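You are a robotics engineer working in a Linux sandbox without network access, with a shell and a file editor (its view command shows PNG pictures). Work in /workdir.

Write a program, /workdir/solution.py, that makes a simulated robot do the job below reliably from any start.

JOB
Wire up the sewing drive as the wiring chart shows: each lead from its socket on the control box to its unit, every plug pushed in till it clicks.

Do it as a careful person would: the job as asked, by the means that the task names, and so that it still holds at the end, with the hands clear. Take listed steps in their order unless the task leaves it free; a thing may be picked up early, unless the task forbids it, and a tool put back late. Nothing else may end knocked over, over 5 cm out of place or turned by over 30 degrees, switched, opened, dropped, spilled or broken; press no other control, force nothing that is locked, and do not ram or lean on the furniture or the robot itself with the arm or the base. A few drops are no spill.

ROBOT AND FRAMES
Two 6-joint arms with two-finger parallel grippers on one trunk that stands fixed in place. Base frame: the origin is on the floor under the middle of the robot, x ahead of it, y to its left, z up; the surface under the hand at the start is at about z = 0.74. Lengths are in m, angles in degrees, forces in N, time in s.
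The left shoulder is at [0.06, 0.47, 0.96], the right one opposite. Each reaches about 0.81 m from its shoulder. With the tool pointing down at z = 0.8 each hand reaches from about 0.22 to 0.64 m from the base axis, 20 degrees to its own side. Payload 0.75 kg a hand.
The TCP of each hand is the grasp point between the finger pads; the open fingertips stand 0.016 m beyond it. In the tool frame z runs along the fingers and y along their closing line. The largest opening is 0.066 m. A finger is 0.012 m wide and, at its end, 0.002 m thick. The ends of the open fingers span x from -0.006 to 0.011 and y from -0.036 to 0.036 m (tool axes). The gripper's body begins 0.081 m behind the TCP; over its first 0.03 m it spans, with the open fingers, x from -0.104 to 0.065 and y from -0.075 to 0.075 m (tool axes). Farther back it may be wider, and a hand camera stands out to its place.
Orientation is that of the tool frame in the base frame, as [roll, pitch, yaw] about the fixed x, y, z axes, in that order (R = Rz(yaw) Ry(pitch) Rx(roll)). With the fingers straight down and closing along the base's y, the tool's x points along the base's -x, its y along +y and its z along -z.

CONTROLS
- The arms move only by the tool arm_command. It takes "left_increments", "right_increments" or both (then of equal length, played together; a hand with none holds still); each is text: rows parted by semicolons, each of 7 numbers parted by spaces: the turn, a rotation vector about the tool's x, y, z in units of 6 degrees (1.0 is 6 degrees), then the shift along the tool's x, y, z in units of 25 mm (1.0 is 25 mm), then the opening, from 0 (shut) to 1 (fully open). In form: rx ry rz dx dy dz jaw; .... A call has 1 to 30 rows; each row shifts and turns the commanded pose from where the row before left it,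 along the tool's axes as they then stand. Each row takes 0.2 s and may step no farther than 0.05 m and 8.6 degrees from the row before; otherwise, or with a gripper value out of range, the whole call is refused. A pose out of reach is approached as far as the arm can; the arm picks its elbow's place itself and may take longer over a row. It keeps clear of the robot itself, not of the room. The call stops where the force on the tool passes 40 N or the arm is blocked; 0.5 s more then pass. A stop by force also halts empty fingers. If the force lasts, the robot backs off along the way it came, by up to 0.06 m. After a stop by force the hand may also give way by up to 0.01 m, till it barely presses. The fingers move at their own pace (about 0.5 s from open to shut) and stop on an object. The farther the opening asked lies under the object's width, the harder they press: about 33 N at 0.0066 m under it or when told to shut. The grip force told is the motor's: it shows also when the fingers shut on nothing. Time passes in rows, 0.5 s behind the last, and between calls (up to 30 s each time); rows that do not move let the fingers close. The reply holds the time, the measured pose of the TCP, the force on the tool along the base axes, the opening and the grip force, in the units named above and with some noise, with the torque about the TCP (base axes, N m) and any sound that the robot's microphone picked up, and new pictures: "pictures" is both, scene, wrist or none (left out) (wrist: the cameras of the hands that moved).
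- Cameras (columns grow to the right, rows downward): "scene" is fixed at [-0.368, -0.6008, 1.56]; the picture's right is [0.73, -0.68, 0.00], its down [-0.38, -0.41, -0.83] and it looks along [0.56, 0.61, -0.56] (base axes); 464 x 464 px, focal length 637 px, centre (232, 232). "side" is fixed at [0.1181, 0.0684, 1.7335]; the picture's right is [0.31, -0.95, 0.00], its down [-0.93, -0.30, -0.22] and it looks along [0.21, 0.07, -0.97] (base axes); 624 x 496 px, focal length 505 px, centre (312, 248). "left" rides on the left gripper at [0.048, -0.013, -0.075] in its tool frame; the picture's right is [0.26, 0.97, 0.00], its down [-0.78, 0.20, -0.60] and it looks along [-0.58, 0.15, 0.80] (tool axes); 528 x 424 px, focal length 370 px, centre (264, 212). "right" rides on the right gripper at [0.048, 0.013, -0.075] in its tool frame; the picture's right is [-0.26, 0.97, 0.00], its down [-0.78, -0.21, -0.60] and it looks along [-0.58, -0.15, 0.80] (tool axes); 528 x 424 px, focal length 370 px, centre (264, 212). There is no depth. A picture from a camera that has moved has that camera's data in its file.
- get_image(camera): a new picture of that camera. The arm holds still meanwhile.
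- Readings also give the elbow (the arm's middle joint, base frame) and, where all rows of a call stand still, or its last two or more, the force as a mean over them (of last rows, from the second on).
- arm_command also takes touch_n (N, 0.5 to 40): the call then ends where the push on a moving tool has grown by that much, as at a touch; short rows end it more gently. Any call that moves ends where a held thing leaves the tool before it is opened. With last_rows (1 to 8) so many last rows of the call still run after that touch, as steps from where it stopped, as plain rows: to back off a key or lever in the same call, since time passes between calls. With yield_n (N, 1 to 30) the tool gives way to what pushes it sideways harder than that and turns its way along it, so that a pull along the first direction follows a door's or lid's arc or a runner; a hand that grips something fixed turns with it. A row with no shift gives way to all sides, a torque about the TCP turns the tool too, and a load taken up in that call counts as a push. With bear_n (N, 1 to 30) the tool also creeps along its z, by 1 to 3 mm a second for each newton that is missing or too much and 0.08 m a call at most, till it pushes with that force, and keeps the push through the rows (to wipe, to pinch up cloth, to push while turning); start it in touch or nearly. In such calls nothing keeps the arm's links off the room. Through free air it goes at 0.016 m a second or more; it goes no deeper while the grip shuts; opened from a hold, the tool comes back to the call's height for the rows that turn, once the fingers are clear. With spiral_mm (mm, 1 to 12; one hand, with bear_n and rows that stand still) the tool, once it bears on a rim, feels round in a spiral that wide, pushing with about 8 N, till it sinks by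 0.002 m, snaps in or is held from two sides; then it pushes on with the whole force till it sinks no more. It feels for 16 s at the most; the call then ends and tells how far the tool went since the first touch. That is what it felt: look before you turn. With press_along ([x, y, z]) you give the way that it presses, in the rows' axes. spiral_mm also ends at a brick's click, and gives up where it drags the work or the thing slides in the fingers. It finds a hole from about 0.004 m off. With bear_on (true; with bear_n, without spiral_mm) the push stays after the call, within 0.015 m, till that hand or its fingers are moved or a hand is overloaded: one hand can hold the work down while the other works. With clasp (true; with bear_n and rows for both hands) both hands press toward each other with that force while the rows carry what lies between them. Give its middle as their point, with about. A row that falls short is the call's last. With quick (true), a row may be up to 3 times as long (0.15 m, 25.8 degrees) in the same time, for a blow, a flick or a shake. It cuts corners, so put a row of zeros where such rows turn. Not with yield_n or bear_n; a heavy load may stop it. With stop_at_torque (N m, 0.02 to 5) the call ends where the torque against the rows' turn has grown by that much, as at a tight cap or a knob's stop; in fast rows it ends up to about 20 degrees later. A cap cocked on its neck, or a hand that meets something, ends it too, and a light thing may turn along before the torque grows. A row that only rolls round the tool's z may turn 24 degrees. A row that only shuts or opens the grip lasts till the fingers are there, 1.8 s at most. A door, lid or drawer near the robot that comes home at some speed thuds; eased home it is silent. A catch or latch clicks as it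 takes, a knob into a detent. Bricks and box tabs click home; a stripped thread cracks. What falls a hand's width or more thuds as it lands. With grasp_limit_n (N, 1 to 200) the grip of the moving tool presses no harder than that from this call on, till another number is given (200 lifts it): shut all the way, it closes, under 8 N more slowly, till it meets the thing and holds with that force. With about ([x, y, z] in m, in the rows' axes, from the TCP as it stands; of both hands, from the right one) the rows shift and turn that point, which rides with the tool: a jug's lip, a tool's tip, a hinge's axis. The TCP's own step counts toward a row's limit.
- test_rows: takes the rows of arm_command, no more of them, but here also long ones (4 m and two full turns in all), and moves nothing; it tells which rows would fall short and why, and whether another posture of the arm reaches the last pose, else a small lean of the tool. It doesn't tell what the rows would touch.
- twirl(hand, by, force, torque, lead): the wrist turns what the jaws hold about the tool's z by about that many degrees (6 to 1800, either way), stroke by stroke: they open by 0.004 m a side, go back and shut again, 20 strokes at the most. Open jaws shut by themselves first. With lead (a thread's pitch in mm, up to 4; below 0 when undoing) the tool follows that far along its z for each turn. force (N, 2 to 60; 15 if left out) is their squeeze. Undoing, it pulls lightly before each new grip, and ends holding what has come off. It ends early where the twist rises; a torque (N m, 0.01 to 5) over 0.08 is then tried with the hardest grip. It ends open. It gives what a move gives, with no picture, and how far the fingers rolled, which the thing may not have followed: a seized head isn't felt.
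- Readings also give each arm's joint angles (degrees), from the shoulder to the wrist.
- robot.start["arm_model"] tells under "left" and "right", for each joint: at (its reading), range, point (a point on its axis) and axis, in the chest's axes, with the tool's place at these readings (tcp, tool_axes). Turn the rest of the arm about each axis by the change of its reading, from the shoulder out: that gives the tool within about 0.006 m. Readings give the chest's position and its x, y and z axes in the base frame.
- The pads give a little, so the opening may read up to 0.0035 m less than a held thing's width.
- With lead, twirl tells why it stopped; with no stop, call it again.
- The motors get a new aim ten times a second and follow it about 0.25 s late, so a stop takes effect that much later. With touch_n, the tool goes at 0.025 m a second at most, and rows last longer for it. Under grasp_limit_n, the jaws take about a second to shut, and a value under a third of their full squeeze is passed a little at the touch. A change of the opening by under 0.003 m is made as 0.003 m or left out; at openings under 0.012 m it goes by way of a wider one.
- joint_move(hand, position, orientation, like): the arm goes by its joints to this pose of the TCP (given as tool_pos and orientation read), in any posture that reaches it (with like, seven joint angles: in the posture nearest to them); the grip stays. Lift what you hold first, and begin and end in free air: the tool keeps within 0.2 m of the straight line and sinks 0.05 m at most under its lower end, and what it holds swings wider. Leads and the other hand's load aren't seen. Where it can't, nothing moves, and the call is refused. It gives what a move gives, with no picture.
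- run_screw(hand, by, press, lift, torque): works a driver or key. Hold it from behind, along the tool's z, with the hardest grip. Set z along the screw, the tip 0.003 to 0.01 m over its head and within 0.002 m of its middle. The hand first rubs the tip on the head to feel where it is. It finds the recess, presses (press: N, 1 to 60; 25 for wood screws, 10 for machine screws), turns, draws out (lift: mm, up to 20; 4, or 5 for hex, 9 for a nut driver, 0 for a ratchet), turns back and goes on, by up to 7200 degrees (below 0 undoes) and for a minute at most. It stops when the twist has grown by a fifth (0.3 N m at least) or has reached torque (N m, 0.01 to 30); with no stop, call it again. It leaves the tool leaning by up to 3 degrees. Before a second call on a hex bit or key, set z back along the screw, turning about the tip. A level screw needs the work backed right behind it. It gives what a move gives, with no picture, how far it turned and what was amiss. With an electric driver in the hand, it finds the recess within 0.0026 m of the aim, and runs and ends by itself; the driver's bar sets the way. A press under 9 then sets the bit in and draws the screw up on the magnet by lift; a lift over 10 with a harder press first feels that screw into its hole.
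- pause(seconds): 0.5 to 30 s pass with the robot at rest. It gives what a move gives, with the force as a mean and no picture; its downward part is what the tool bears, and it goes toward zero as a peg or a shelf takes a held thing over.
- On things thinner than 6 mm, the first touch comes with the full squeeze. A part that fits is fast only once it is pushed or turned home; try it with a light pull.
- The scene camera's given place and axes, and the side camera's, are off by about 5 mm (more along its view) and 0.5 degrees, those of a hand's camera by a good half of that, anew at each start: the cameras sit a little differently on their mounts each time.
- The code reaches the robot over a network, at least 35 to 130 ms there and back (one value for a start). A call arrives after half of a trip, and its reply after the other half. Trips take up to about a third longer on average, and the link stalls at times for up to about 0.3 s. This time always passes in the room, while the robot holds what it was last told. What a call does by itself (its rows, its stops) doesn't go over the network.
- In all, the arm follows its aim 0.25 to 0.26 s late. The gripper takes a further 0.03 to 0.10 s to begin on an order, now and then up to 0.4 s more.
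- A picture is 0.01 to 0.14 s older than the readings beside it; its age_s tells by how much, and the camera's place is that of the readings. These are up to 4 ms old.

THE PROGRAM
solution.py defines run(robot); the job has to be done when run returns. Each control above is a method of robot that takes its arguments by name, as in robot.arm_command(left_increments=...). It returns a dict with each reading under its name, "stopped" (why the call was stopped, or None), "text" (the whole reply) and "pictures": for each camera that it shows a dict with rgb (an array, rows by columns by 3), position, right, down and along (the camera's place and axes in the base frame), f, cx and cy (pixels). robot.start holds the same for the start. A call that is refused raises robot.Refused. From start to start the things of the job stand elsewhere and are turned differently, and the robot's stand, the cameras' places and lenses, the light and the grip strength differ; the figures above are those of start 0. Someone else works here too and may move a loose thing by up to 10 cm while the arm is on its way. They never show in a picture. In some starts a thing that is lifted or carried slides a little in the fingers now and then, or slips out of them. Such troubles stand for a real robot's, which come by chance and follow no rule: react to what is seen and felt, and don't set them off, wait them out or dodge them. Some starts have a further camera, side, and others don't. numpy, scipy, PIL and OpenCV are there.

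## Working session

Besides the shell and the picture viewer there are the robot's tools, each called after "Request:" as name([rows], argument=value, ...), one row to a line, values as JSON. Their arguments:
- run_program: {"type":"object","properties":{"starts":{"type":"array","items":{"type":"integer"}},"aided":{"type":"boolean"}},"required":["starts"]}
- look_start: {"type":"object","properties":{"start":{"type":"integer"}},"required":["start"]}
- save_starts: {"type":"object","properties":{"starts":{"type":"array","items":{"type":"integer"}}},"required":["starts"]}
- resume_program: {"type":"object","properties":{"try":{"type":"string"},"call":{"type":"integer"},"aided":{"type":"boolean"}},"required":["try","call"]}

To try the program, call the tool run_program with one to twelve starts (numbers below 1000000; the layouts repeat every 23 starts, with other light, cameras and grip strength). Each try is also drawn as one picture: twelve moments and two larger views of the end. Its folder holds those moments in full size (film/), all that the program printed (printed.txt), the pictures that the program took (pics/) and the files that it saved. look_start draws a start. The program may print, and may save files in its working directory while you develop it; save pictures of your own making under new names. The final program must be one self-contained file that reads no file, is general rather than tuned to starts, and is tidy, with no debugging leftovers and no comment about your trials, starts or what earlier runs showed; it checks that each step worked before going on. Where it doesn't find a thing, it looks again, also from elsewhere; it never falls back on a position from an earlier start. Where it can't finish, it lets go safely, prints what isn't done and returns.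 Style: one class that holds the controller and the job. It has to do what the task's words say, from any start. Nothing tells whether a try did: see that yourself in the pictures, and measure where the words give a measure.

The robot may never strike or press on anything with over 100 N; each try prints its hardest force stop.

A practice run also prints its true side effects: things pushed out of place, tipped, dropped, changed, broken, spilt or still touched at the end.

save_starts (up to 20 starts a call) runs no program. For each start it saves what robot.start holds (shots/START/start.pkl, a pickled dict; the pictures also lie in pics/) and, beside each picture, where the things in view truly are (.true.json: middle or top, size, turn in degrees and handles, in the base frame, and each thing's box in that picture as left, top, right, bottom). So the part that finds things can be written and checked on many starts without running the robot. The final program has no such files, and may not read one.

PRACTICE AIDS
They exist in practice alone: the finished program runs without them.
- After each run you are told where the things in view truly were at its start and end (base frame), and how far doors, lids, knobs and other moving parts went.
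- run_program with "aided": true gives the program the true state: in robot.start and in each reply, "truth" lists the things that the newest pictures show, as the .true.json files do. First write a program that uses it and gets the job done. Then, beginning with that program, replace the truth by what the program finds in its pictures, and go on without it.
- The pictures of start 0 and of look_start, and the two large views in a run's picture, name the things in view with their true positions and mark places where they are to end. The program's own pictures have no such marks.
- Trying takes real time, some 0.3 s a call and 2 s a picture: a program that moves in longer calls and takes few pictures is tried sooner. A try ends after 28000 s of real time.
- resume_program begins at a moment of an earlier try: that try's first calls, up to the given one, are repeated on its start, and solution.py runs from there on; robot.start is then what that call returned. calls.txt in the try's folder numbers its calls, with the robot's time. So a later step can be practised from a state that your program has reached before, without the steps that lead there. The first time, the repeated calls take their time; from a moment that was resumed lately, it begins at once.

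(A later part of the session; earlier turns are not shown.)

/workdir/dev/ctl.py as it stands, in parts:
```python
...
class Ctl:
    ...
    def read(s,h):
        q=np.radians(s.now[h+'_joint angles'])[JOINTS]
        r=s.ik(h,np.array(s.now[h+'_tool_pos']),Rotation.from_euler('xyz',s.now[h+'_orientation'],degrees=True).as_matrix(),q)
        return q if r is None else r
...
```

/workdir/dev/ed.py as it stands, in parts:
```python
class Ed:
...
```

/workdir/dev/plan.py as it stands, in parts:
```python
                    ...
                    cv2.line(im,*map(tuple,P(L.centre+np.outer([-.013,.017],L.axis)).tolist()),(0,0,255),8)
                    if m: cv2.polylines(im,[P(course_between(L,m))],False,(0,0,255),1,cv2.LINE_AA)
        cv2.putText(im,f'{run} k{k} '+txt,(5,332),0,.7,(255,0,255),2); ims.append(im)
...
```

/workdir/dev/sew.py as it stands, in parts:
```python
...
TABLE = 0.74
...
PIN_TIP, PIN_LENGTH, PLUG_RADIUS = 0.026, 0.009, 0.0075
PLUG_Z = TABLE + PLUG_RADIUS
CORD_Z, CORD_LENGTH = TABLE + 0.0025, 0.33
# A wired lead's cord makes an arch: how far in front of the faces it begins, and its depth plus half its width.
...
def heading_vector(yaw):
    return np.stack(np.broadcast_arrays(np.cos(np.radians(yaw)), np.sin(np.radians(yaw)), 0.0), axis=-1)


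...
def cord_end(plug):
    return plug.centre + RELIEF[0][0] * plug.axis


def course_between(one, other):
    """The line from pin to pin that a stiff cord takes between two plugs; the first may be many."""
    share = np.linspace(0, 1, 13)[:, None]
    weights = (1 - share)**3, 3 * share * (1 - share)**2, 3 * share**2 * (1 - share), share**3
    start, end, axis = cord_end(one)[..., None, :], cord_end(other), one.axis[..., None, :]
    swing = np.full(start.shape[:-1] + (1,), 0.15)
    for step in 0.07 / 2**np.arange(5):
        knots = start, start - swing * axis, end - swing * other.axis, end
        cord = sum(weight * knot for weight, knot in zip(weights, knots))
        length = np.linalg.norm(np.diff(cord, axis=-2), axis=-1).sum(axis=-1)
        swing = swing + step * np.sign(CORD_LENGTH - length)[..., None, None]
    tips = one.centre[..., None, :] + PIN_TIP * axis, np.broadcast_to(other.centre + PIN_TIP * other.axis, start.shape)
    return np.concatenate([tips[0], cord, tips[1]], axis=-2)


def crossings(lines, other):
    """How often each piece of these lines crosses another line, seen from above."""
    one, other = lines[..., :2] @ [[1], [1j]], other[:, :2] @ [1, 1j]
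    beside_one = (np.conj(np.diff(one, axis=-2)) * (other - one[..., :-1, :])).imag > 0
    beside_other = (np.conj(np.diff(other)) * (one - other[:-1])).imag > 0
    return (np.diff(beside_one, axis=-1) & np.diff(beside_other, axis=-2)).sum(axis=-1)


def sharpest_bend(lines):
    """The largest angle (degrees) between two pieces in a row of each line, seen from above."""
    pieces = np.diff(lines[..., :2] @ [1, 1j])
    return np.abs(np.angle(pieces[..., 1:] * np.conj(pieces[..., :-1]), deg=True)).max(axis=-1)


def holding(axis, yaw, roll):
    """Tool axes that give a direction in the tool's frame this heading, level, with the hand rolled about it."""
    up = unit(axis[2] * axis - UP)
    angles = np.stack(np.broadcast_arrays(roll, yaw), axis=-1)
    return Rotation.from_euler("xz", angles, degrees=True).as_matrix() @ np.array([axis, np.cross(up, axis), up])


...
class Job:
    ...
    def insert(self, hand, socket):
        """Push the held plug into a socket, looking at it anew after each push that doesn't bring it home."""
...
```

```bash
cd /workdir/dev; sed -n 830,1230p sew.py
```

```text
            points, normals = self.outline(view, plug, shape, count)
            pixels = self.project(view, points)
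            edges, strength = find_edges(inside, pixels, normals, reach)
            open_sight = sample(free, pixels[None])[0] > 0
            found.append([values[open_sight] for values in (points, normals, edges, strength > 0.06)])
            fill_hull(free, pixels + normals, 0)
        return [np.concatenate(values) for values in zip(*found)]

    def fit_plug(self, plug, views, normal, level, slack):
        """Fit a plug, known to lie about in a given plane, to its outlines in the views; false if it doesn't match them."""
        for reach in (0.005, 0.003, 0.002, 0.001, 0.001):
            found = [self.plug_edges(view, plug, reach) for view in views]
            sizes = [np.linalg.norm(plug.centre - view.eye) / self.arms[view.hand].f for view in views]

            def misses(change):
                moved = turn(change[3:])
                return [((self.project(view, plug.centre + change[:3] + (points - plug.centre) @ moved.T) - edges) * normals).sum(axis=1)
                        for view, (points, normals, edges, _) in zip(views, found)]

            def misfit(change):
                plane = ((plug.centre + change[:3]) @ normal - level) / slack, turn(change[3:]) @ plug.axis @ normal * 0.025 / slack
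                pixels = [(scale / 2 * np.sign(miss) * np.sqrt(np.log1p((miss / scale)**2)))[clear] for miss, (*_, clear), size
                          in zip(misses(change), found, sizes) for scale in [max(0.7, 0.3 * reach / size)]]
                return np.concatenate([*pixels, plane, change / [0.005, 0.005, 0.005, 0.2, 0.2, 0.2]])

            change = least_squares(misfit, np.zeros(6), x_scale=[0.001] * 3 + [0.04] * 3, max_nfev=8).x
            plug.match = min(((np.abs(miss) < max(1.0, 0.0006 / size)) & clear).sum() / max(len(miss), 45)
                             for miss, (*_, clear), size in zip(misses(change), found, sizes))
            plug.centre, plug.axis = plug.centre + change[:3], turn(change[3:]) @ plug.axis
        return plug.match > 0.5

    def scan_table(self):
        """Look over the table with both hands, and from more places if a plug is missing or two leads cross."""
        # Where each view is aimed (x from the faces, y towards the hand's own side), and its yaw and lean.
        rounds = (((-0.05, 0.27, 0, -8), (-0.05, 0.07, 0, -8)),
                  ((-0.20, 0.02, -25, -25), (-0.18, 0.22, 0, -25)),
                  ((-0.06, 0.16, 25, -20), (-0.08, 0.36, -15, -20)),
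                  self.dice.uniform((-0.2, 0.0, -40, -25), (0.0, 0.33, 40, 20), (3, 4)))
        self.views, seen = [], []
        for count, stations in enumerate(rounds):
            for hand, side in SIDE.items():
                for x, y, yaw, lean in stations:
                    target = np.array([x + self.row[0], side * y + 0.6 * self.row[1], TABLE])
                    joints = self.vantage(hand, target, 0.40, side * yaw, lean, 0)
                    if joints is not None and self.travel(hand, joints):
                        self.views.append(self.look_at_leads(hand))
                        seen += self.loose_plugs(self.views[-1])
                self.park(hand)
            self.sort_out(seen)
            missing = len(self.plugs) < sum(not socket.wired for socket in self.sockets.values())
            if not missing and (count or not any(self.pinned_by.values())):
                break
        for plug in self.plugs:
            self.map_round(plug)

    def sort_out(self, seen):
        """Keep the best sighting of each loose plug, and work out how the leads run and which pins which down."""
        self.plugs = []
        for plug in sorted(seen, key=lambda plug: -plug.score - plug.match):
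            gaps = [np.linalg.norm(other.centre - plug.centre) for other in self.plugs_of(plug.colour)]
            if len(gaps) < len(self.open_sockets(plug.colour)) and min(gaps, default=1.0) > 0.014:
                self.plugs.append(plug)
                self.trace_cord(plug)
        self.courses = {colour: self.course_of(colour) for colour in WIRING if self.plugs_of(colour)}
        self.pinned_by = {colour: [] for colour in WIRING}
        for one, other in combinations(self.courses, 2):
            counts = crossings(self.courses[one], self.courses[other])
            # An even number of crossings only means that two bends overlap, and those slide apart.
            if counts.sum() % 2:
                places = (self.courses[one][:-1] + self.courses[one][1:])[counts > 0] / 2
                upper, lower = min((one, other), (other, one), key=lambda pair: self.cover(*pair, places))
                self.pinned_by[lower].append(upper)

    def trace_cord(self, plug):
        """Follow a plug's cord as far as it lies on the table."""
        cord, yaw, unseen = [cord_end(plug)], heading_of(-plug.axis), 0
        bends = np.arange(-24, 25, 4)
        while len(cord) < CORD_LENGTH / 0.008 and unseen < 5:
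            ahead = cord[-1] + np.array([0.008, 0.014, 0.02])[:, None, None] * heading_vector(yaw + bends)
            ahead[..., 2] = max(cord[-1][2] - 0.001, CORD_Z)
            score = self.mean_share(ahead, [plug.colour]).mean(axis=0) - 0.1 * (bends / 24)**2
            unseen = unseen + 1 if score.max() < 0.4 else 0
            yaw += bends[score.argmax()]
            cord.append(ahead[0, score.argmax()])
        plug.cord = np.array(cord[:len(cord) - unseen])

    def course_of(self, colour):
        """The line along which a lead that isn't wired yet runs from plug to plug, as far as it is known."""
        halves = [np.vstack([plug.centre + 0.005 * plug.axis, plug.cord]) for plug in self.plugs_of(colour)]
        halves += [socket.place - np.outer([0.0, 0.09], heading_vector(self.row[2]))
                   for socket in self.sockets_of(colour) if socket.wired]
        if len(halves) == 1:
            return halves[0]
        whole = int(CORD_LENGTH / 0.008) + 5
        one, other = (half[:max(whole // 2, whole - len(rest))] for half, rest in zip(halves, halves[::-1]))
        return np.vstack([one, other[::-1]])

    def cover(self, colour, other, places):
        """How clearly another lead's colour hides this lead near the places where they cross."""
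        lines = [np.vstack([plug.centre + BODY[-1][0] * plug.axis, plug.cord]) for plug in self.plugs_of(colour)]
        points = np.concatenate([np.linspace(line[:-1], line[1:], 12) for line in lines], axis=1)
        near = cKDTree(places).query(points)[0] < 0.035
        hidden = [[-1.0]]
        for view in self.views:
            pixels = self.project(view, points)
            seen = near & (sample(view.free, pixels) > 0)
            if seen.sum() > 24:
                hidden.append([(sample(view.shares[other], pixels) - sample(view.shares[colour], pixels))[seen].max()])
        return np.mean(hidden)

    def clutter(self, plug, middle, extent, cell, votes):
        """Points round a place that at least so many views, and none against them, show as cords or other plugs."""
        x, y = (np.arange(-half, half, cell) for half in extent)
        points = np.stack(np.meshgrid(TABLE + np.arange(0.002, 0.06, 0.004), middle[0] + x, middle[1] + y, indexing="ij"), axis=-1)
        points = points[..., [1, 2, 0]].reshape(-1, len(y), 3)
        own_shape = plug_points(plug, ((-0.05, 0.009), (-0.025, 0.005), (0.02, 0.0095), (-0.015, 0.0095)))
        solid, count = self.in_row(points)[..., 0] < 0, np.zeros(points.shape[:2], int)
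        for view in self.views:
            foreign = view.foreign[plug.colour]
            tinted = widened(foreign | (view.shares[plug.colour] > 0.4), 1)
            telling = view.free.copy()
            fill_hull(telling, self.project(view, own_shape), 0)
            pixels = self.project(view, points)
            seen = sample(telling | (view.free & foreign), pixels) > 0
            solid &= ~seen | (sample(tinted, pixels) > 0)
            count += seen
        return points[solid & (count >= votes)]

    def mean_share(self, points, colours):
        """How strongly the views that see these points (an array of rows of them) show any of these colours there."""
        total, count = 0.0, 0.3
        for view in self.views:
            pixels = self.project(view, points)
            seen = sample(view.free, pixels)
            total, count = total + seen * sum(sample(view.shares[colour], pixels) for colour in colours), count + seen
        return total / count

    def map_round(self, plug):
        """Note what lies round a plug, but for its own cord."""
        self.trace_cord(plug)
        points = self.clutter(plug, plug.centre - 0.03 * plug.axis, (0.11, 0.11), 0.0025, 2)
        gaps = cKDTree(plug.cord[:22, :2]).query(points[:, :2])[0]
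        plug.clutter = points[(gaps > 0.008) | (points[:, 2] > TABLE + 0.012)]

    def plugs_of(self, colour):
        return [plug for plug in self.plugs if plug.colour == colour]

    def sockets_of(self, colour):
        return [self.sockets[name] for name in WIRING[colour]]

    def open_sockets(self, colour):
        return [socket for socket in self.sockets_of(colour) if not socket.wired]

    # ---- Planning ----

    @staticmethod
    def hand_for(socket):
        """The nearer hand, which can push harder."""
        return "left" if socket.place[1] > 0 else "right"

    def tightness(self, tcp, axes, width, wish):
        """Nothing for poses that keep the wished gap to the drive, more for tighter ones and infinite where they would touch."""
        gap = self.clearance(tcp, axes, gripper_points(width))
        return np.where(gap > 0.0025, (np.maximum(wish - gap, 0) / 0.003)**2, np.inf)

    def insertion_pose(self, hand, held, socket):
        """The best tool axes for pushing a held plug into a socket, and their cost."""
        roll = np.arange(-36.0, 37.0, 3.0)
        axes = holding(held.axis, self.row[2], roll)
        tcp = self.seated_plug(None, socket).centre - axes @ held.centre
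        cost = sum(self.reach_cost(hand, tcp - back * heading_vector(self.row[2]), axes) for back in (0.0, 0.04))
        cost += 0.5 * (roll / 30)**2 + self.tightness(tcp, axes, RELEASE_WIDTH, 0.006)
        return axes[cost.argmin()], cost.min()

    def arch_gap(self, colour, points):
        """How far points lie outside the arch that a lead makes once it is wired; below zero inside it."""
        one, other = (socket.along for socket in self.sockets_of(colour))
        depth, along, _ = np.moveaxis(self.in_row(points), -1, 0)
        deepest = ARCH_SIZE - abs(one - other) / 2
        radius = np.hypot((2 * along - one - other) / (one - other), np.minimum(depth + ARCH_FOOT, 0) / deepest)
        return ARCH_SIZE / 2 * (radius - 1)

    def caught(self, colour, centre, axis, margin=0.0):
        """How deep a plug that lies so is under or inside a lead's arch."""
        return np.maximum(margin - np.minimum(*(self.arch_gap(colour, centre + along * axis) for along in (0.017, -0.04))), 0)

    def setbacks(self, colour):
        return sum(socket.setbacks for socket in self.sockets_of(colour))

    def wired_leads(self):
        return [colour for colour in WIRING if not self.open_sockets(colour)]

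    def hindrance(self, plug, shift, socket=None):
        """What speaks against lifting a plug once it is shifted so: cords over it, and arches that it can't leave."""
        ahead = unit(plug.axis * [1, 1, 0])
        along, across, above = ((plug.clutter - plug.centre - shift) @ np.array([ahead, np.cross(UP, ahead), UP]).T).T
        cover = ((along > -0.04) & (along < 0.028) & (np.abs(across) < 0.014) & (above > 0.003)).sum() / 40
        depth = sum(self.caught(colour, plug.centre + shift, plug.axis, -0.012) for colour in self.wired_leads()
                    if plug.centre[2] < TABLE + 0.02 and (not socket or self.arch_gap(colour, socket.place) > 0))
        tip = plug.centre + shift + PIN_TIP * plug.axis
        astray = shift.any() and (self.in_row(tip)[0] > -0.004 or not self.on_bench(plug.centre + shift))
        return min(cover, 2.5) + min(depth / 0.003, 4) + depth / 0.02 + 99 * astray

    def on_bench(self, points):
        """Whether a plug may be left at these places."""
        depth, along, _ = np.moveaxis(self.in_row(points), -1, 0)
        return (depth > -0.27) & (np.abs(along) < 0.305) & (points[..., 0] > 0.24)

    def grip_poses(self, hand, plug, goal, heading, socket):
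        """The few best poses that get a point of a lead between the fingertips, as arrays, with their costs."""
        if socket:
            leans = (18, 21, 24, 27, 30)
            flip, lean, roll, width = options([0], leans, range(-16, 17, 4), (0.021, 0.028))
            holds = (SimpleNamespace(centre=np.array([0.0026, 0, 0.011]), axis=attitude(0, angle)[0]) for angle in leans)
            cost = np.interp(lean, leans, [min(self.insertion_pose(hand, held, socket)[1], 99) for held in holds])
            cost += 0.2 * ((lean - 22) / 8)**2
            lean = lean + np.degrees(np.arcsin(plug.axis[2]))
        else:
            flip, lean, roll, width = options((0, 180), range(-20, 41, 10), range(-24, 25, 8), (0.021, 0.028))
            cost = flip / 200 + 0.2 * ((lean - 10) / 20)**2
        axes = attitude(heading + flip, lean, roll)
        # What is gripped goes as deep between the fingertips as the table lets it.
        rear, front, _, outer = finger_faces(width, 0.0)
        drop = np.abs(axes[:, 2, 0]) * (rear - front) / 2 + np.abs(axes[:, 2, 1]) * outer
        depth = np.minimum((goal[2] - TABLE - drop) / -axes[:, 2, 2] - 0.0005, 0.007)
        point = [(rear + front) / 2, 0.0, TIP_Z] - depth[:, None] * UP
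        tcp = goal - turned(axes, point)
        cost += sum(self.reach_cost(hand, tcp - back * axes[..., 2], axes) for back in (0.0, HOVER))
        cost += (np.maximum(0.005 - depth, 0) / (0.002 if socket else 0.004))**2 + np.where(depth < 0.001, np.inf, 0)
        cost += 0.2 * (roll / 16)**2 + 0.15 * (width < 0.025) + 0.2 * self.setbacks(plug.colour) * self.dice.random(len(cost))
        cost += intrusion(plug.clutter[np.linalg.norm(plug.clutter - goal, axis=1) < 0.07], tcp, axes, width)
        for count, poses in ((40, ((0, 0.028),)), (6, ((0, GRIP_WIDTH), (0, 0.028), (0.025, 0.032), (HOVER, 0.032)))):
            best = np.argsort(cost)[:count]
            tcp, axes, point, width, cost = (values[best] for values in (tcp, axes, point, width, cost))
            cost += np.max([self.tightness(tcp - back * axes[..., 2], axes, opening, 0.008) for back, opening in poses], axis=0) / 2
        return tcp, axes, point, width, cost

    def grasp_at(self, hand, plug, goal, heading, draws, socket=None):
        """The best way to grip a lead at a point and make one of the draws along the table, each given with its cost."""
        tcp, axes, point, width, base = self.grip_poses(hand, plug, goal, heading, socket)
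        costs = []
        for draw, outcome in draws:
            cost = base + outcome + 6 * np.linalg.norm(draw)
            if draw.any() and cost.min() < 25:
                shares = np.linspace(0, 1, int(np.linalg.norm(draw) / 0.012) + 2)[1:]
                cost += sum(0.3 * intrusion(plug.clutter, tcp + share * draw, axes, np.full(len(tcp), GRIP_WIDTH)) for share in shares)
                cost += np.maximum(*(self.tightness(tcp + share * draw, axes, GRIP_WIDTH, 0.005) for share in (0.5, 1.0)))
                cost += np.maximum(self.reach_cost(hand, tcp + draw, axes) - 0.5, 0)
                # Fingers inside an arch must not pull it taut.
                cost += sum(99 * (self.arch_gap(colour, goal) < 0.004 and self.arch_gap(colour, goal + draw) > max(-0.02, self.arch_gap(colour, goal)))
                            for colour in self.wired_leads())
            costs.append(cost)
        draw, best = np.unravel_index(np.argmin(costs), np.shape(costs))
        return SimpleNamespace(hand=hand, tcp=tcp[best], axes=axes[best], point=point[best], width=width[best], draw=draws[draw][0],
                               cost=np.min(costs), by_body=np.linalg.norm(goal - plug.centre) < -BODY[0][0], socket=socket)

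    def body_grasp(self, hand, plug, socket=None):
        """The best way to take a plug by its body and draw it from under cords, for a socket or else just to move it."""
        ahead, away = unit(plug.axis * [1, 1, 0]), -heading_vector(self.row[2])
        draws = [length * ahead for length in (0.0, -0.02, -0.04, 0.02, 0.04)] + [0.03 * away, 0.06 * away, 0.04 * (away - ahead)]
        draws = [(draw, self.hindrance(plug, draw, socket)) for draw in draws]
        return cheapest(self.grasp_at(hand, plug, plug.centre + along * plug.axis, heading_of(plug.axis),
                                      [(draw, cost + 0.3 * (along / (0.006 if socket else 0.012))**2) for draw, cost in draws], socket)
                        for along in ((-0.006, -0.003, 0.0, 0.003) if socket else (-0.008, -0.002, 0.004, 0.011)))

    def cord_grasp(self, hand, plug):
        """The best way to take a plug's relief or cord and pull the plug out backwards."""
        places = np.vstack([plug.centre - 0.013 * plug.axis, plug.centre - 0.019 * plug.axis, plug.cord[:16]])
        grasps = []
        for before, goal in zip(places[::2], places[1::2]):
            heading, draws = heading_of(before - goal), []
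            for length, bend in options((0.05, 0.08, 0.11), (0, 40, -40, 75, -75)).T:
                draw = -length * heading_vector(heading + bend)
                line = (goal + draw - plug.centre) * [1, 1, 0]
                pull = np.linalg.norm(line) - np.linalg.norm(goal - plug.centre)
                cost = 1.5 + (bend / 60)**2 + (max(0.05 - pull, 0) / 0.015)**2 + 99 * (abs(self.in_row(goal + draw)[1]) > 0.31)
                draws.append((draw, cost + self.hindrance(plug, pull * unit(line))))
            grasps.append(self.grasp_at(hand, plug, goal, heading, draws))
        return cheapest(grasps)

    def best_grasp(self, hands, plug, socket):
        """The best way for one of these hands to take a plug: for its socket if that can be done well, else to move it."""
        if plug.due and self.hand_for(socket) in hands and socket.misses < 2:
            grasp = self.body_grasp(self.hand_for(socket), plug, socket)
            if grasp.cost < 3.0 + min(socket.moves, 4):
                return grasp
        grasps = [self.body_grasp(hand, plug) for hand in hands]
        if cheapest(grasps).cost > 2.0:
            grasps += [self.cord_grasp(hand, plug) for hand in hands]
        grasp = min(grasps, key=lambda grasp: grasp.cost - 0.7 * (grasp.hand == self.hand_for(socket)))
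        return grasp if grasp.cost < 25 else None

    def mate_of(self, plug):
        """The lead's other plug, if its place is known."""
        mates = [self.seated_plug(plug.colour, socket) for socket in self.sockets_of(plug.colour) if socket.wired]
        return next((mate for mate in mates + self.plugs_of(plug.colour) if mate is not plug), None)

    def foreign_cords(self, colour):
        """Places (x, y) on the table over which the other leads run."""
        places = [[9.0, 9.0, 0.0]]
        for plug in self.plugs:
            if plug.colour != colour:
                places += [*plug.cord, *(plug.centre + np.arange(-0.02, 0.03, 0.01)[:, None] * plug.axis)]
        spots = options(self.row[0] - np.arange(0.0, 0.3, 0.003), self.row[1] + np.arange(-0.31, 0.31, 0.003), [CORD_Z]).T
        others = self.mean_share(spots.reshape(100, -1, 3), set(WIRING) - {colour}).ravel()
        return np.vstack([places, spots[others > 0.4]])[:, :2]

    def cord_cost(self, plug, socket, spots, ahead):
        """What speaks against the way that a plug's cord would run from each of these spots."""
        mate = self.mate_of(plug)
        if mate is None:
            return 0.0
        laid = SimpleNamespace(centre=spots, axis=ahead)
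        span, courses = cord_end(laid) - cord_end(mate), course_between(laid, mate)
        give = 0.025 if len(self.open_sockets(plug.colour)) == 1 else 0.1
        cost = (np.maximum(np.linalg.norm(span, axis=1) - 0.73 * CORD_LENGTH, 0) / give)**2
        # A cord that is bent too sharply springs open.
        cost += (np.maximum(sharpest_bend(courses) - 55, 0) / 25)**2
        # The plug stays on its own side of its mate, and points away from it rather than at it.
        side = np.sign(2 * socket.along - sum(other.along for other in self.sockets_of(plug.colour)))
        cost += (np.maximum(0.09 - side * span[:, 1], 0) / 0.05)**2 - 0.3 * (unit(span) * ahead).sum(axis=1)
        # The cord stays on the bench, and neither pins another lead down nor covers its plugs.
        cost += (np.maximum(np.abs(self.in_row(courses)[..., 1]).max(axis=1) - 0.33, 0) / 0.03)**2
        for colour in set(self.courses) - {plug.colour}:
            if not (plug.aside.any() and plug.colour in self.pinned_by[colour]):
                cost += (1 if plug.due else 4) * (crossings(courses, self.courses[colour]).sum(axis=1) % 2)
            gaps = cKDTree([other.centre for other in self.plugs_of(colour)]).query(courses)[0].min(axis=1)
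            cost += (np.maximum(0.04 - gaps, 0) / 0.025)**2
        return cost

    def best_spot(self, hand, held, plug, socket):
        """A new place to lay the held plug: clear of cords and arches and, if it is due, handy for its socket."""
        x, y, yaw, roll = options(self.row[0] - np.arange(0.09, 0.27, 0.015), self.row[1] + np.arange(-0.28, 0.29, 0.02),
                                  (0, 20, -20, 40, -40, 65, -65, 100, -100, 140, -140, 180), (-16, 0, 16))
        # A plug that hangs askew in the fingers is put down askew.
        lean = np.clip(np.arcsin(held.axis[2]), -0.4, 0.6)
        axes = holding(np.cos(lean) * unit(held.axis * [1, 1, 0]) + np.sin(lean) * UP, yaw, roll)
        spots, ahead = np.c_[x, y, np.full(len(x), PLUG_Z)], heading_vector(yaw)
        tcp = spots - axes @ held.centre
        outline = np.vstack([finger_corners(RELEASE_WIDTH, 0.0).reshape(-1, 3), plug_points(held, RELIEF + BODY + ((PIN_TIP, 0.0025),))])
        tcp[:, 2] = TABLE + 0.0007 - (axes[:, 2] @ outline.T).min(axis=1)
        cost = self.reach_cost(hand, tcp, axes) + self.reach_cost(hand, tcp + HOVER * UP, axes) + 0.3 * (roll / 16)**2
        cost += np.where(self.on_bench(spots), 0, np.inf) + (np.maximum(0.285 - x, 0) / 0.02)**2
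        cost += 0.3 * (yaw / 50)**2 + 0.1 * (self.setbacks(plug.colour) + socket.moves) * self.dice.random(len(x))
        gaps = cKDTree(self.foreign_cords(plug.colour)).query((spots + 0.005 * ahead)[:, :2])[0]
        cost += (np.maximum(0.035 - gaps, 0) / 0.022)**2
        for colour in set(WIRING) - {plug.colour}:
            depth = self.caught(colour, spots, ahead, 0.022)
            cost += (depth / 0.01)**2 if colour in (self.lead_in_work, *self.wired_leads()) else np.minimum(depth / 0.03, 0.7)
        cost += sum((0.3 if plug.due else 1.2) * np.exp(-((spots - used)**2).sum(axis=1) / 0.05**2) for used in socket.spots)
        if plug.due:
            taker = self.hand_for(socket)
            cost += sum(np.minimum(self.reach_cost(taker, spots + [0, -SIDE[taker] * rolled, 0.012], attitude(yaw, 22)), 1.5)
                        for rolled in (0.0, 0.025, 0.05))
            cost += np.linalg.norm(spots - plug.centre, axis=1) + 2 * np.linalg.norm(spots - socket.place, axis=1)
        else:
            cost += np.linalg.norm((spots - plug.centre - plug.aside) * [5, 14, 0], axis=1) - 0.5 * ahead @ plug.axis
        best = np.argsort(cost)[:3000]
        cost[best] += self.cord_cost(plug, socket, spots[best], ahead[best])
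        best = best[np.argsort(cost[best])[:300]]
        best = best[np.argmin(cost[best] + self.tightness(tcp[best], axes[best], RELEASE_WIDTH, 0.008))]
        socket.spots.append(spots[best])
        return tcp[best], axes[best]

    def pairs_of(self, colour):
        """A lead's loose plugs from right to left, each with the socket on its side, so that the cord won't cross itself."""
        plugs = sorted(self.plugs_of(colour), key=lambda plug: cord_end(plug)[1])
        sockets = sorted(self.open_sockets(colour), key=lambda socket: socket.along)
        if len(plugs) == 1:
            sockets.sort(key=lambda socket: np.linalg.norm(socket.place - plugs[0].centre))
        return list(zip(plugs, sockets))

    def in_the_way(self, colour):
        """The other leads' loose plugs, each with its socket, that this lead's arch would catch."""
        return [(plug, socket) for other in WIRING if other != colour for plug, socket in self.pairs_of(other)
                if self.caught(colour, plug.centre, plug.axis) > 0]

    def choose_lead(self):
        """The lead to wire next, so that as little as may be has to be moved out of the way."""
        blockers = {colour: self.in_the_way(colour) for colour in self.courses}

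        def trouble(order):
            cleared, freed = set(), set()
            for place, colour in enumerate(order):
                left = [(plug, socket) for plug, socket in blockers[colour] if plug.colour in order[place:]]
                cleared |= {socket.name for _, socket in left}
                freed |= {(lower, upper) for lower in [colour] + [plug.colour for plug, _ in left]
                          for upper in self.pinned_by[lower] if upper in order[place:]}
            first, to_wire = order[0], len(self.open_sockets(order[0]))
            ready = not blockers[first] and not self.pinned_by[first]
            unseen = to_wire - len(self.plugs_of(first))
            return (len(cleared) + 1.5 * len(freed) + 0.1 * len(blockers[first]) + 2 * self.setbacks(first) + 5 * unseen
                    - 0.6 * (first == self.lead_in_work) - ready * (2 * (first == self.lead_in_work) + 5 * (to_wire == 1)))

        return min(permutations(self.courses), key=trouble)[0]

    @staticmethod
    def step(plug, socket, due, aside=0.0):
        """A plug with its socket, noted as due to go in now, or else as to be laid down best so far to the left."""
        plug.due, plug.aside = due, np.array([0.0, aside, 0.0])
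        return plug, socket
```

```bash
cd /workdir/dev; sed -n 1230,1610p sew.py
```

```text
        return plug, socket

    def freeing_step(self, lower):
        """The step that gets the uppermost of the leads that pin this one down off the lead below it."""
        upper = self.pinned_by[lower][0]
        for _ in WIRING:
            if self.pinned_by[upper]:
                lower, upper = upper, self.pinned_by[upper][0]
        if upper == self.lead_in_work:
            self.lead_in_work = lower
        pairs = self.pairs_of(upper)
        if len(pairs) == 1:
            return self.step(*pairs[0], False)
        side = np.sign(self.courses[upper][:, 1].mean() - self.courses[lower][:, 1].mean())
        inner, (plug, socket) = pairs if side > 0 else pairs[::-1]
        # The inner plug has to go between the lower lead and its mate, which may first have to make room.
        room = side * plug.centre[1] - (side * self.courses[lower][:, 1]).max()
        if room <= 0.10 and side * (socket.place[1] - plug.centre[1]) > 0.02:
            return self.step(plug, socket, True)
        socket.made_room = room <= 0.10 and side * self.in_row(plug.centre)[1] < 0.26 and not socket.made_room
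        return self.step(plug, socket, False, side * (0.14 - room)) if socket.made_room else self.step(*inner, False)

    def wiring_step(self, colour):
        """The lead's plug to go in next: the one that is easier to take and needn't pass its mate."""
        pairs, costs = self.pairs_of(colour), []
        if len(pairs) == 1:
            return self.step(*pairs[0], True)
        for (plug, socket), (mate, _), side in zip(pairs, pairs[::-1], (-1, 1)):
            room = side * (socket.place[1] - mate.centre[1])
            costs.append(min(self.body_grasp(self.hand_for(socket), plug, socket).cost, 3.0) + (max(0.17 - room, 0) / 0.04)**2
                         + socket.setbacks**2)
        return self.step(*pairs[np.argmin(costs)], True)

    def next_step(self):
        """The plug to take next, and its socket.

        An arch is never closed over another lead's plug, and a lead that is pinned down is never carried,
        as either would link two leads for good.
        """
        self.lead_in_work = colour = self.choose_lead()
        blockers = self.in_the_way(colour)
        if self.clearings[colour] >= 8 or not blockers and not self.pinned_by[colour]:
            return self.wiring_step(colour)
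        self.clearings[colour] += 1
        free = [(plug, socket) for plug, socket in blockers if not self.pinned_by[plug.colour]]
        pinning = [lower for lower, uppers in self.pinned_by.items() if set(uppers) & {plug.colour for plug, _ in free}]
        if pinning:
            return self.freeing_step(pinning[0])
        if free:
            return self.step(*min(free, key=lambda pair: pair[1].setbacks - self.caught(colour, pair[0].centre, pair[0].axis)), False)
        return self.freeing_step(colour if self.pinned_by[colour] else blockers[0][0].colour)

    # ---- Handling a plug ----

    def close_views(self, hand, target, yaw):
        """Views of a point from close above, from several sides."""
        for swing, lean, roll in ((0, -25, 15), (0, 0, -15), (30, -25, -25), (-30, -5, 25)):
            joints = self.vantage(hand, target, 0.21, yaw + swing, lean, roll)
            if joints is not None and self.travel(hand, joints):
                yield self.look_at_leads(hand)

    def find_again(self, view, plug, within):
        """Renew a plug's place from a view; false if the view doesn't show it nearby."""
        alike = [seen for seen in self.loose_plugs(view) if seen.colour == plug.colour]
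        seen = min(alike, key=lambda seen: np.linalg.norm(seen.centre - plug.centre), default=None)
        if seen is None or np.linalg.norm(seen.centre - plug.centre) > within:
            return False
        plug.centre, plug.axis = seen.centre, seen.axis
        return True

    def find_aloft(self, view, plug):
        """Renew the place of a plug that hangs above the table, along the line of sight on which it was found."""
        sight = plug.view.eye - plug.centre
        centres = plug.centre + np.arange(0.0, 0.07, 0.002)[:, None] * sight / sight[2]
        pixels = self.project(view, centres[:, None] + np.linspace(-0.009, 0.012, 4)[:, None] * plug.axis)
        score = np.convolve(sample(view.shares[plug.colour] * view.free, pixels).mean(axis=1), np.ones(5) / 5, "same")
        guesses = [SimpleNamespace(colour=plug.colour, centre=centres[score.argmax()], axis=way * plug.axis) for way in (1, -1)]
        for guess in guesses * 2:
            self.fit_plug(guess, [plug.view, view], UP, guess.centre[2], 0.02)
        seen = max(guesses, key=lambda guess: guess.match)
        if seen.match < 0.55 or seen.centre[2] < PLUG_Z - 0.002:
            return False
        plug.centre, plug.axis = seen.centre, seen.axis
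        return True

    def inspect(self, hand, plug, yaw):
        """Look closely at a plug, and from a second side if anything lies near it; false if it is gone."""
        found = False
        for count, view in enumerate(self.close_views(hand, plug.centre, yaw)):
            self.views.append(view)
            found = found or self.find_again(view, plug, 0.006) or self.find_aloft(view, plug) or self.find_again(view, plug, 0.02)
            self.map_round(plug)
            if found and (count or not (np.linalg.norm((plug.clutter - plug.centre)[:, :2], axis=1) < 0.035).any()):
                break
        return found

    def grip(self, plug, grasp):
        """Come down along the fingers over a plug, have a last look at it, and shut them on it."""
        hand, arm, axes = grasp.hand, self.arms[grasp.hand], grasp.axes
        self.set_jaw(hand, grasp.width + 0.004)
        if not (self.travel(hand, self.inverse(hand, grasp.tcp - HOVER * axes[:, 2], axes)) and self.move(hand, grasp.tcp - 0.026 * axes[:, 2], axes)):
            return False
        view, seen, normal = self.look_at_leads(hand), SimpleNamespace(**vars(plug)), unit(UP - plug.axis[2] * plug.axis)
        if self.fit_plug(seen, [view], normal, plug.centre @ normal, 0.001) or self.find_again(view, seen, 0.015):
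            swing = turn(UP * np.radians((heading_of(seen.axis) - heading_of(plug.axis) + 90) % 180 - 90))
        elif not grasp.by_body:
            seen, swing = plug, np.eye(3)
        else:
            return False
        goal, axes = seen.centre + swing @ (grasp.tcp + axes @ grasp.point - plug.centre), swing @ axes
        plug.centre, plug.axis, arm.jaw = seen.centre, seen.axis, grasp.width / JAW_SPAN
        if not self.move(hand, goal - 0.019 * axes[:, 2] - axes @ grasp.point, axes):
            return False
        for back in (0.013, 0.008, 0.004, 0.0, 0.0, 0.0):
            if not self.steer(hand, grasp.point, goal - back * axes[:, 2]) or self.now[hand + "_contact_force"][2] > 9:
                break
            if np.linalg.norm(self.place_of(hand, grasp.point) - goal) < 0.0018:
                break
        self.relax(hand)
        if self.place_of(hand, grasp.point)[2] > goal[2] + 0.003 + 0.001 * min(self.setbacks(plug.colour), 3):
            return False
        tcp, axes = self.pose(hand)
        width = self.set_jaw(hand, 0.0)
        if not (0.0115 < width < 0.016 if grasp.by_body else 0.001 < width < 0.016):
            return False
        arm.held = SimpleNamespace(colour=plug.colour, centre=(plug.centre - tcp) @ axes, axis=plug.axis @ axes)
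        return True

    def pick(self, plug, grasp):
        """Take a plug, draw it from under any cords and, if it is held by its body, lift it and see how it lies in the fingers."""
        hand, fingers = grasp.hand, grasp.axes[:, 2]
        if not self.grip(plug, grasp) or grasp.draw.any() and not self.shift(hand, 0.003 * UP, grasp.draw):
            return False
        return not grasp.by_body or self.shift(hand, -0.065 * fingers) and self.see_held(hand) is not None

    def see_held(self, hand):
        """Measure how the held plug lies in the fingers; gives the view, or None if it isn't there."""
        held = self.arms[hand].held
        view = self.look_at_leads(hand)
        for slid in (0.0, -0.006, 0.006):
            plug = SimpleNamespace(colour=held.colour, centre=view.tcp + view.tool @ (held.centre * [1, 0, 1] + slid * held.axis),
                                   axis=view.tool @ held.axis)
            if self.fit_plug(plug, [view], view.tool[:, 1], view.tcp @ view.tool[:, 1], 0.0015):
                held.centre, held.axis = (plug.centre - view.tcp) @ view.tool, plug.axis @ view.tool
                fill_hull(view.free, self.project(view, plug_points(plug, ((-0.026, 0.008), (0.018, 0.008)))), 0)
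                return view
        return None

    def let_go(self, hand):
        """Open the fingers step by step as they draw off, so that the plug can't stay wedged between them."""
        self.arms[hand].held = None
        fingers = self.pose(hand)[1][:, 2]
        for width, offsets in ((RELEASE_WIDTH, [-0.01 * fingers]), (0.042, [-0.035 * fingers, 0.025 * UP - [0.01, 0, 0]])):
            self.set_jaw(hand, width)
            self.shift(hand, *offsets)
        self.set_jaw(hand, JAW_SPAN)

    def lay_down(self, hand, plug, socket):
        """Carry the held plug to a free spot, or as far as its cord lets it go, and lower it onto the table."""
        tcp, axes = self.best_spot(hand, self.arms[hand].held, plug, socket)
        if not self.travel(hand, self.inverse(hand, tcp + HOVER * UP, axes)):
            here, axes = self.pose(hand)
            tcp = np.r_[min(here[0], self.row[0] - 0.07), here[1], tcp[2] + 0.004]
        if self.move(hand, tcp + 0.012 * UP, axes):
            for height in (0.005, 0.0):
                self.steer(hand, np.zeros(3), tcp + height * UP)

    def line_up(self, hand, socket):
        """Bring the held plug square in front of a socket; gives the hole's place as this hand sees it from there."""
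        held, inward = self.arms[hand].held, heading_vector(self.row[2])
        for _ in range(3):
            axes, cost = self.insertion_pose(hand, held, socket)
            front = socket.place - 0.026 * inward - axes @ (held.centre + PIN_TIP * held.axis)
            if cost > 8 or not (self.travel(hand, self.inverse(hand, front - 0.018 * inward + 0.022 * UP, axes))
                                and self.move(hand, front - 0.012 * inward, axes) and self.move(hand, front, axes, 0.006)):
                return None
            view = self.see_held(hand)
            if view is None:
                return None
            if view.tool @ held.axis @ inward > np.cos(np.radians(2.5)):
                break
        pixel = self.sight_socket(view, socket, 0.003)
        if pixel is None:
            return socket.place
        ray = self.rays(view, pixel)
        return view.eye + ray * ((socket.place - view.eye) @ inward) / (ray @ inward)

    def pin_tip(self, hand):
        held = self.arms[hand].held
        return held.centre + PIN_TIP * held.axis

    def enter(self, hand, socket, hole):
        """Lead the pin into the hole by the large joints alone, with the wrist set so that the plug arrives square."""
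        inward, tip = heading_vector(self.row[2]), self.pin_tip(hand)
        axes = self.insertion_pose(hand, self.arms[hand].held, socket)[0]
        joints = self.inverse(hand, hole + 0.003 * inward - axes @ tip, axes)
        joints[:3] -= np.linalg.solve(self.jacobian(hand, tip)[:, :3], 0.018 * inward)
        if not self.move(hand, *self.forward(hand, joints), 0.004):
            return False
        for depth in (-0.011, -0.007, -0.004, -0.001, 0.0015, 0.0035):
            if not self.steer(hand, tip, hole + depth * inward):
                return False
            if depth > -0.002 and depth - (self.place_of(hand, tip) - hole) @ inward > 0.0012:
                break
        return True

    def push_home(self, hand, hole, axes):
        """Push straight, harder and harder and with a little wiggle against the friction, till the plug clicks."""
        arm, inward, tip, clicks = self.arms[hand], heading_vector(self.row[2]), self.pin_tip(hand), self.clicks
        for step in range(30):
            miss = self.place_of(hand, tip) - hole
            depth = miss @ inward
            if self.clicks > clicks or np.linalg.norm(miss - depth * inward) > 0.005 or depth > 0.016:
                break
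            if np.linalg.norm(self.now[hand + "_contact_force"]) > 35 or step > 12 and depth < 0.0025:
                break
            wiggle = np.radians(2.5 * (-1)**(step // 2) * inward + 1.3 * (-1)**((step + 1) // 2) * UP) * (step > 6)
            facing = turn(wiggle) @ axes
            on_line = self.inverse(hand, hole + depth * inward - facing @ tip, facing)
            push = (1.0 if step > 6 else 2.0) * inward
            aim = arm.aim + on_line - self.joints(hand) + push @ self.jacobian(hand, tip) / STIFFNESS
            waist = self.read_joints(hand)[0]
            aim[0] = np.clip(aim[0], waist - WAIST_LAG, waist + WAIST_LAG)
            if not self.send(hand, [aim]):
                break
        self.relax(hand)
        return self.clicks > clicks

    def depth_in(self, socket, tip):
        """How deep a pin's tip is in a socket; nothing if it is beside the hole."""
        miss = (tip - socket.place) @ turn(UP * np.radians(self.row[2]))
        return miss[0] if np.linalg.norm(miss[1:]) < 0.003 else 0.0

    def insert(self, hand, socket):
        """Push the held plug into a socket, looking at it anew after each push that doesn't bring it home."""
        inward = heading_vector(self.row[2])
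        for _ in range(4):
            tip = self.place_of(hand, self.pin_tip(hand))
            if self.depth_in(socket, tip) > 0.0025:
                hole = tip - self.depth_in(socket, tip) * inward
                axes, cost = self.insertion_pose(hand, self.arms[hand].held, socket)
                if cost > 8 or not self.move(hand, tip - axes @ self.pin_tip(hand), axes):
                    break
            else:
                hole = self.line_up(hand, socket)
                if hole is None or not self.enter(hand, socket, hole):
                    break
                axes = self.pose(hand)[1]
            socket.wired = self.push_home(hand, hole, axes)
            if socket.wired or self.see_held(hand) is None:
                break
            depth = self.depth_in(socket, self.place_of(hand, self.pin_tip(hand)))
            socket.wired = depth > PIN_LENGTH - 0.001
            if socket.wired:
                break
            if depth <= 0.0025:
                self.shift(hand, -0.03 * inward)
        return socket.wired

    def check(self, socket):
        """See whether a socket has its plug fully in; gives the plug if that is only part of the way in."""
        colour = next(colour for colour, names in WIRING.items() if socket.name in names)
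        for view in self.close_views(self.hand_for(socket), socket.place - 0.02 * heading_vector(self.row[2]), self.row[2]):
            plug = self.seated_plug(colour, socket)
            if self.fit_plug(plug, [view], UP, SOCKET_Z, 0.0005):
                depth = self.depth_in(socket, plug.centre + PIN_TIP * plug.axis)
                socket.wired &= bool(depth > PIN_LENGTH - 0.003)
                return None if socket.wired else plug
            if self.sight_socket(view, socket, 0.002) is not None:
                socket.wired = False
                break
        return None

    def secure(self, socket):
        """Check a socket, and push its plug on if that stands out."""
        hand = self.hand_for(socket)
        plug = self.check(socket)
        if not plug:
            return
        plug.clutter, plug.due = np.zeros((0, 3)), True
        grasp = self.grasp_at(hand, plug, plug.centre - 0.002 * plug.axis, heading_of(plug.axis), [(np.zeros(3), 0.0)], socket)
        if grasp.cost < 8:
            if self.grip(plug, grasp) and self.see_held(hand) is not None:
                self.insert(hand, socket)
            self.release(hand, plug, socket)

    def release(self, hand, plug, socket):
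        """Leave a plug in its socket, or else lay it on the table."""
        held = self.arms[hand].held and self.now[hand + "_width"] > 1.5 * PLUG_RADIUS
        if held and not socket.wired and self.pose(hand)[0][2] > TABLE + 0.03:
            if self.depth_in(socket, self.place_of(hand, self.pin_tip(hand))) > 0:
                self.shift(hand, -0.03 * heading_vector(self.row[2]))
                self.see_held(hand)
            self.lay_down(hand, plug, socket)
        self.let_go(hand)

    def work_on(self, plug, socket):
        """Push a plug into its socket, or else move it to a better place."""
        grasp, done = self.best_grasp(SIDE, plug, socket), False
        hand = grasp.hand if grasp else "left" if plug.centre[1] > 0 else "right"
        yaw = heading_of(-grasp.axes[:, 0]) if grasp else 0.0
        if self.inspect(hand, plug, yaw) and (grasp := self.best_grasp([hand], plug, socket)):
            picked = self.pick(plug, grasp)
            done = picked and (not grasp.socket or self.insert(hand, socket))
            self.release(hand, plug, socket)
            if picked and not done:
                self.secure(socket)
        self.park(hand)
        if done or socket.wired:
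            socket.misses, socket.moves = 0, socket.moves + plug.due
        else:
            socket.misses, socket.setbacks = socket.misses + 1, socket.setbacks + 1

    # ---- The job ----

    def find_drive(self):
        """Find the row of sockets and calibrate both arms on it."""
        for hand in SIDE:
            self.park(hand)
        for _ in range(3):
            self.survey_views, self.matches, self.sightings = [], [], []
            middle = self.find_row()
            self.park("right")
            if middle is not None and self.survey(middle) and self.find_sockets(middle):
                for hand in SIDE:
                    self.calibrate_white(hand)
                return True
        return False

    def all_wired(self):
        return all(socket.wired for socket in self.sockets.values())

    def secure_all(self, sockets):
        """Check these sockets from close by, and push on any plug that stands out."""
        for hand in SIDE:
            own = sorted((socket for socket in sockets if self.hand_for(socket) == hand), key=lambda socket: socket.along)
            for socket in own:
                self.secure(socket)
            if own:
                self.park(hand)
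        return all(socket.wired for socket in sockets)

    def doubtful_sockets(self):
        """The wired sockets at which the last look over the table didn't show their plugs."""
        return [socket for colour in WIRING for socket in self.sockets_of(colour) if socket.wired
                and self.mean_share(plug_points(self.seated_plug(colour, socket), ((-0.008, 0.002), (0.008, 0.002)))[None], [colour]).mean() < 0.35]

    def wire_up(self):
        """Look and do one step after the other, till all is wired or nothing helps any more."""
        sockets, blank_looks = list(self.sockets.values()), 0
        for _ in range(60):
            if self.all_wired() and self.secure_all(sockets):
                return
            self.scan_table()
            if not self.secure_all(self.doubtful_sockets()):
                continue
            if self.plugs:
                self.work_on(*self.next_step())
            elif self.secure_all(sockets) or (blank_looks := blank_looks + 1) > 3:
                return
        self.secure_all(sockets)

    def run(self):
        try:
            if self.find_drive():
                self.wire_up()
            else:
                print("The sewing drive's sockets were not found.")
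        except self.robot.Refused as refusal:
            print("The robot refused a move:", refusal)
            for hand, arm in self.arms.items():
                if arm.held:
                    self.let_go(hand)
                self.park(hand)
        for colour in WIRING:
            for socket in self.open_sockets(colour):
                print(f"Not done: the {colour} lead is not plugged into {socket.name}.")


def run(robot):
    Job(robot).run()
```

```bash
cd /workdir/dev; cat ed.py; cat sumry.py; cat > e1.py <<'EOF'
from ed import Ed
e=Ed('sew.py')
s=open('sew.py').read()
a=s.index('def course_between'); b=s.index('def crossings')
s=s[:a]+'''def course_between(one, other):
    """The least bent line that a cord takes between two plugs (the first may be many), and its bending energy."""
    start, end = (cord_end(plug)[..., :2] @ [[1], [1j]] for plug in (one, other))
    first, last = (np.angle(way[..., :2] @ [[1], [1j]] / (end - start)) for way in (-one.axis, other.axis))
    share = (np.arange(14) + 0.5) / 14
    # The cord's heading turns evenly from end to end, plus two waves that are sized so that it gets there.
    angles, waves = first + (last - first) * share, np.sin(np.pi * np.outer([1, 2], share))
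    for _ in range(12):
        pieces = np.exp(1j * angles) * CORD_LENGTH / len(share)
        miss = np.abs(end - start) - pieces.sum(axis=-1, keepdims=True)
        slopes = 1j * pieces @ waves.T
        area = (np.conj(slopes[..., :1]) * slopes[..., 1:]).imag
        sizes = (np.conj(miss) * slopes[..., ::-1] * [1, -1]).imag * area / (area**2 + 1e-6)
        angles = angles + np.clip(sizes, -0.4, 0.4) @ waves
    line = start + np.cumsum(np.insert(pieces, 0, 0, axis=-1), axis=-1) * np.exp(1j * np.angle(end - start))
    line = np.stack([line.real, line.imag, np.full(line.shape, CORD_Z)], axis=-1)
    tips = [np.broadcast_to(plug.centre + PIN_TIP * plug.axis, one.centre.shape)[..., None, :] for plug in (one, other)]
    return np.concatenate([tips[0], line, tips[1]], axis=-2), len(share) * (np.diff(angles)**2).sum(axis=-1)


'''+s[b:]
a=s.index('def sharpest_bend'); b=s.index('def holding')
s=s[:a]+s[b:]
s=s.replace('CORD_Z, CORD_LENGTH = TABLE + 0.0025, 0.33','CORD_Z, CORD_LENGTH = TABLE + 0.0025, 0.35')
s=s.replace('whole = int(CORD_LENGTH / 0.008) + 5','whole = int(CORD_LENGTH / 0.008) + 3')
s=s.replace('span, courses = cord_end(laid) - cord_end(mate), course_between(laid, mate)','span, (courses, energy) = cord_end(laid) - cord_end(mate), course_between(laid, mate)')
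s=s.replace('0.73 * CORD_LENGTH','0.69 * CORD_LENGTH')
s=s.replace('cost += (np.maximum(sharpest_bend(courses) - 55, 0) / 25)**2','cost += (np.maximum(energy - 19, 0) / 2.5)**2')
open('sew.py','w').write(s)
p=open('plan.py').read().replace('P(course_between(L,m))','P(course_between(L,m)[0])'); open('plan.py','w').write(p)
EOF
cp sew.py sew_v7b.py; python3 e1.py; grep -n "CORD_LENGTH" sew.py
cat > cords3.py <<'EOF'
from harness import *
P=lambda x,y,a:NS(centre=np.array([x,y,.747]),axis=heading_vector(a))
for n,a,b in [('U.10',P(.4,0,0),P(.4,.1,0)),('U.07',P(.4,0,0),P(.4,.07,0)),('U.14',P(.4,0,0),P(.4,.14,0)),('bad28',P(.284,-.18,-21),P(.476,-.25,0)),('28 settled',P(.29,-.18,30),P(.476,-.25,0)),
  ('clear',P(.284,.018,0),P(.45,-.06,9)),('y30',P(.34,.1,20),P(.534,-.015,0)),('arch',P(.48,0,0),P(.48,.18,0)),('14',P(.39,.06,-100),P(.48,.3,0)),('half',P(.285,.119,0),P(.478,.25,0)),('s16',P(.302,.23,20),P(.445,.33,-3)),('s18',P(.308,.1,-20),P(.418,.227,-10))]:
    l,E=course_between(a,b); print(n,E.round(1),(np.linalg.norm(l[-2,:2]-cord_end(b)[:2])*1e3).round(1),end='; ')
A=NS(centre=np.array([[.4,0,.747],[.3,0,.747]]),axis=heading_vector(np.array([0,20.])))
print([x.shape for x in course_between(A,P(.4,.1,0))])
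EOF
python3 cords3.py
```

```text
class Ed:
    def __init__(s,f): s.f=f; s.s=open(f).read()
    def rep(s,a,b):
        assert s.s.count(a)==1,(s.s.count(a),a); s.s=s.s.replace(a,b)
    def between(s,a,b,new):
        assert s.s.count(a)==1,(s.s.count(a),a)
        i=s.s.index(a); k=s.s.index(b,i) if b else len(s.s); s.s=s.s[:i]+new+s.s[k:]
    def save(s): open(s.f,'w').write(s.s)
import sys,glob,re
for d in sorted(sum([glob.glob(f'/workdir/runs/{a}*') for a in sys.argv[1:]],[])):
    try: L=open(d+'/log.txt').read().split('\n')
    except: continue
    o=[]; ck=[]
    for l in L:
        w=l.split()
        if len(w)<2: continue
        if w[1]=='WORK': o.append('\n  '+w[0]+w[2][0]+'>'+l.split('-> ')[1][:2].strip()+':')
        elif w[1]=='grip': o.append(w[3][0]+('CORD' if w[4]=='CORD' else '')+('' if w[2]=='True' else 'GRIPFAIL(pic%s)'%w[w.index('pic')+1]))
        elif w[1]=='push': o.append(('+' if w[2]=='True' else 'NO')+w[4]+'/'+w[6])
        elif w[1]=='laid': o.append('laid')
        elif w[1]=='inspect': o.append('insp'+w[2][0]+w[-1])
        elif w[1]=='!': o.append('!'+l[l.index("[",2)+2:][:45].replace("snag'] ",'snag'))
        elif 'LOST' in l: o.append('LOST'+w[4])
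        elif w[1]=='hole' and w[2]=='None': o.append('NOLINE')
        elif w[1]=='RESULT' and w[3]=='SETBACK': o.append('SETBACK')
        elif w[1]=='scan' and (w[2]=='True' or w[5]=='[]'): o.append('SCAN'+w[2][0]+str(l.count('(')))
        elif w[1]=='check': m=re.search(r'depth \[ *(\S+)',l); ck.append((m[1] if m else '?')+('' if 'True' in l else 'X')+('' if w[-1]==w[-2] else '*'))
    print(d.split('/')[-1],L[-2].split()[0],' '.join(o).replace('\n  ','| '),'\n   checks',' '.join(ck))
60:CORD_Z, CORD_LENGTH = TABLE + 0.0025, 0.35
178:        pieces = np.exp(1j * angles) * CORD_LENGTH / len(share)
906:        while len(cord) < CORD_LENGTH / 0.008 and unseen < 5:
922:        whole = int(CORD_LENGTH / 0.008) + 3
1144:        cost = (np.maximum(np.linalg.norm(span, axis=1) - 0.69 * CORD_LENGTH, 0) / give)**2
U.10 18.8 0.0; U.07 22.9 0.0; U.14 14.3 0.0; bad28 23.0 0.0; 28 settled 16.5 0.0; clear 17.3 0.0; y30 13.5 0.0; arch 11.1 0.0; 14 14.2 0.0; half 15.9 0.0; s16 18.4 0.0; s18 13.5 0.0; [(2, 17, 3), (2,)]
```

```bash
cd /workdir/dev; time python3 plan.py 3 033s28:1,2,11 033s30:0,1,2
```

```text
real	0m16.424s
user	0m16.888s
sys	0m1.117s
```

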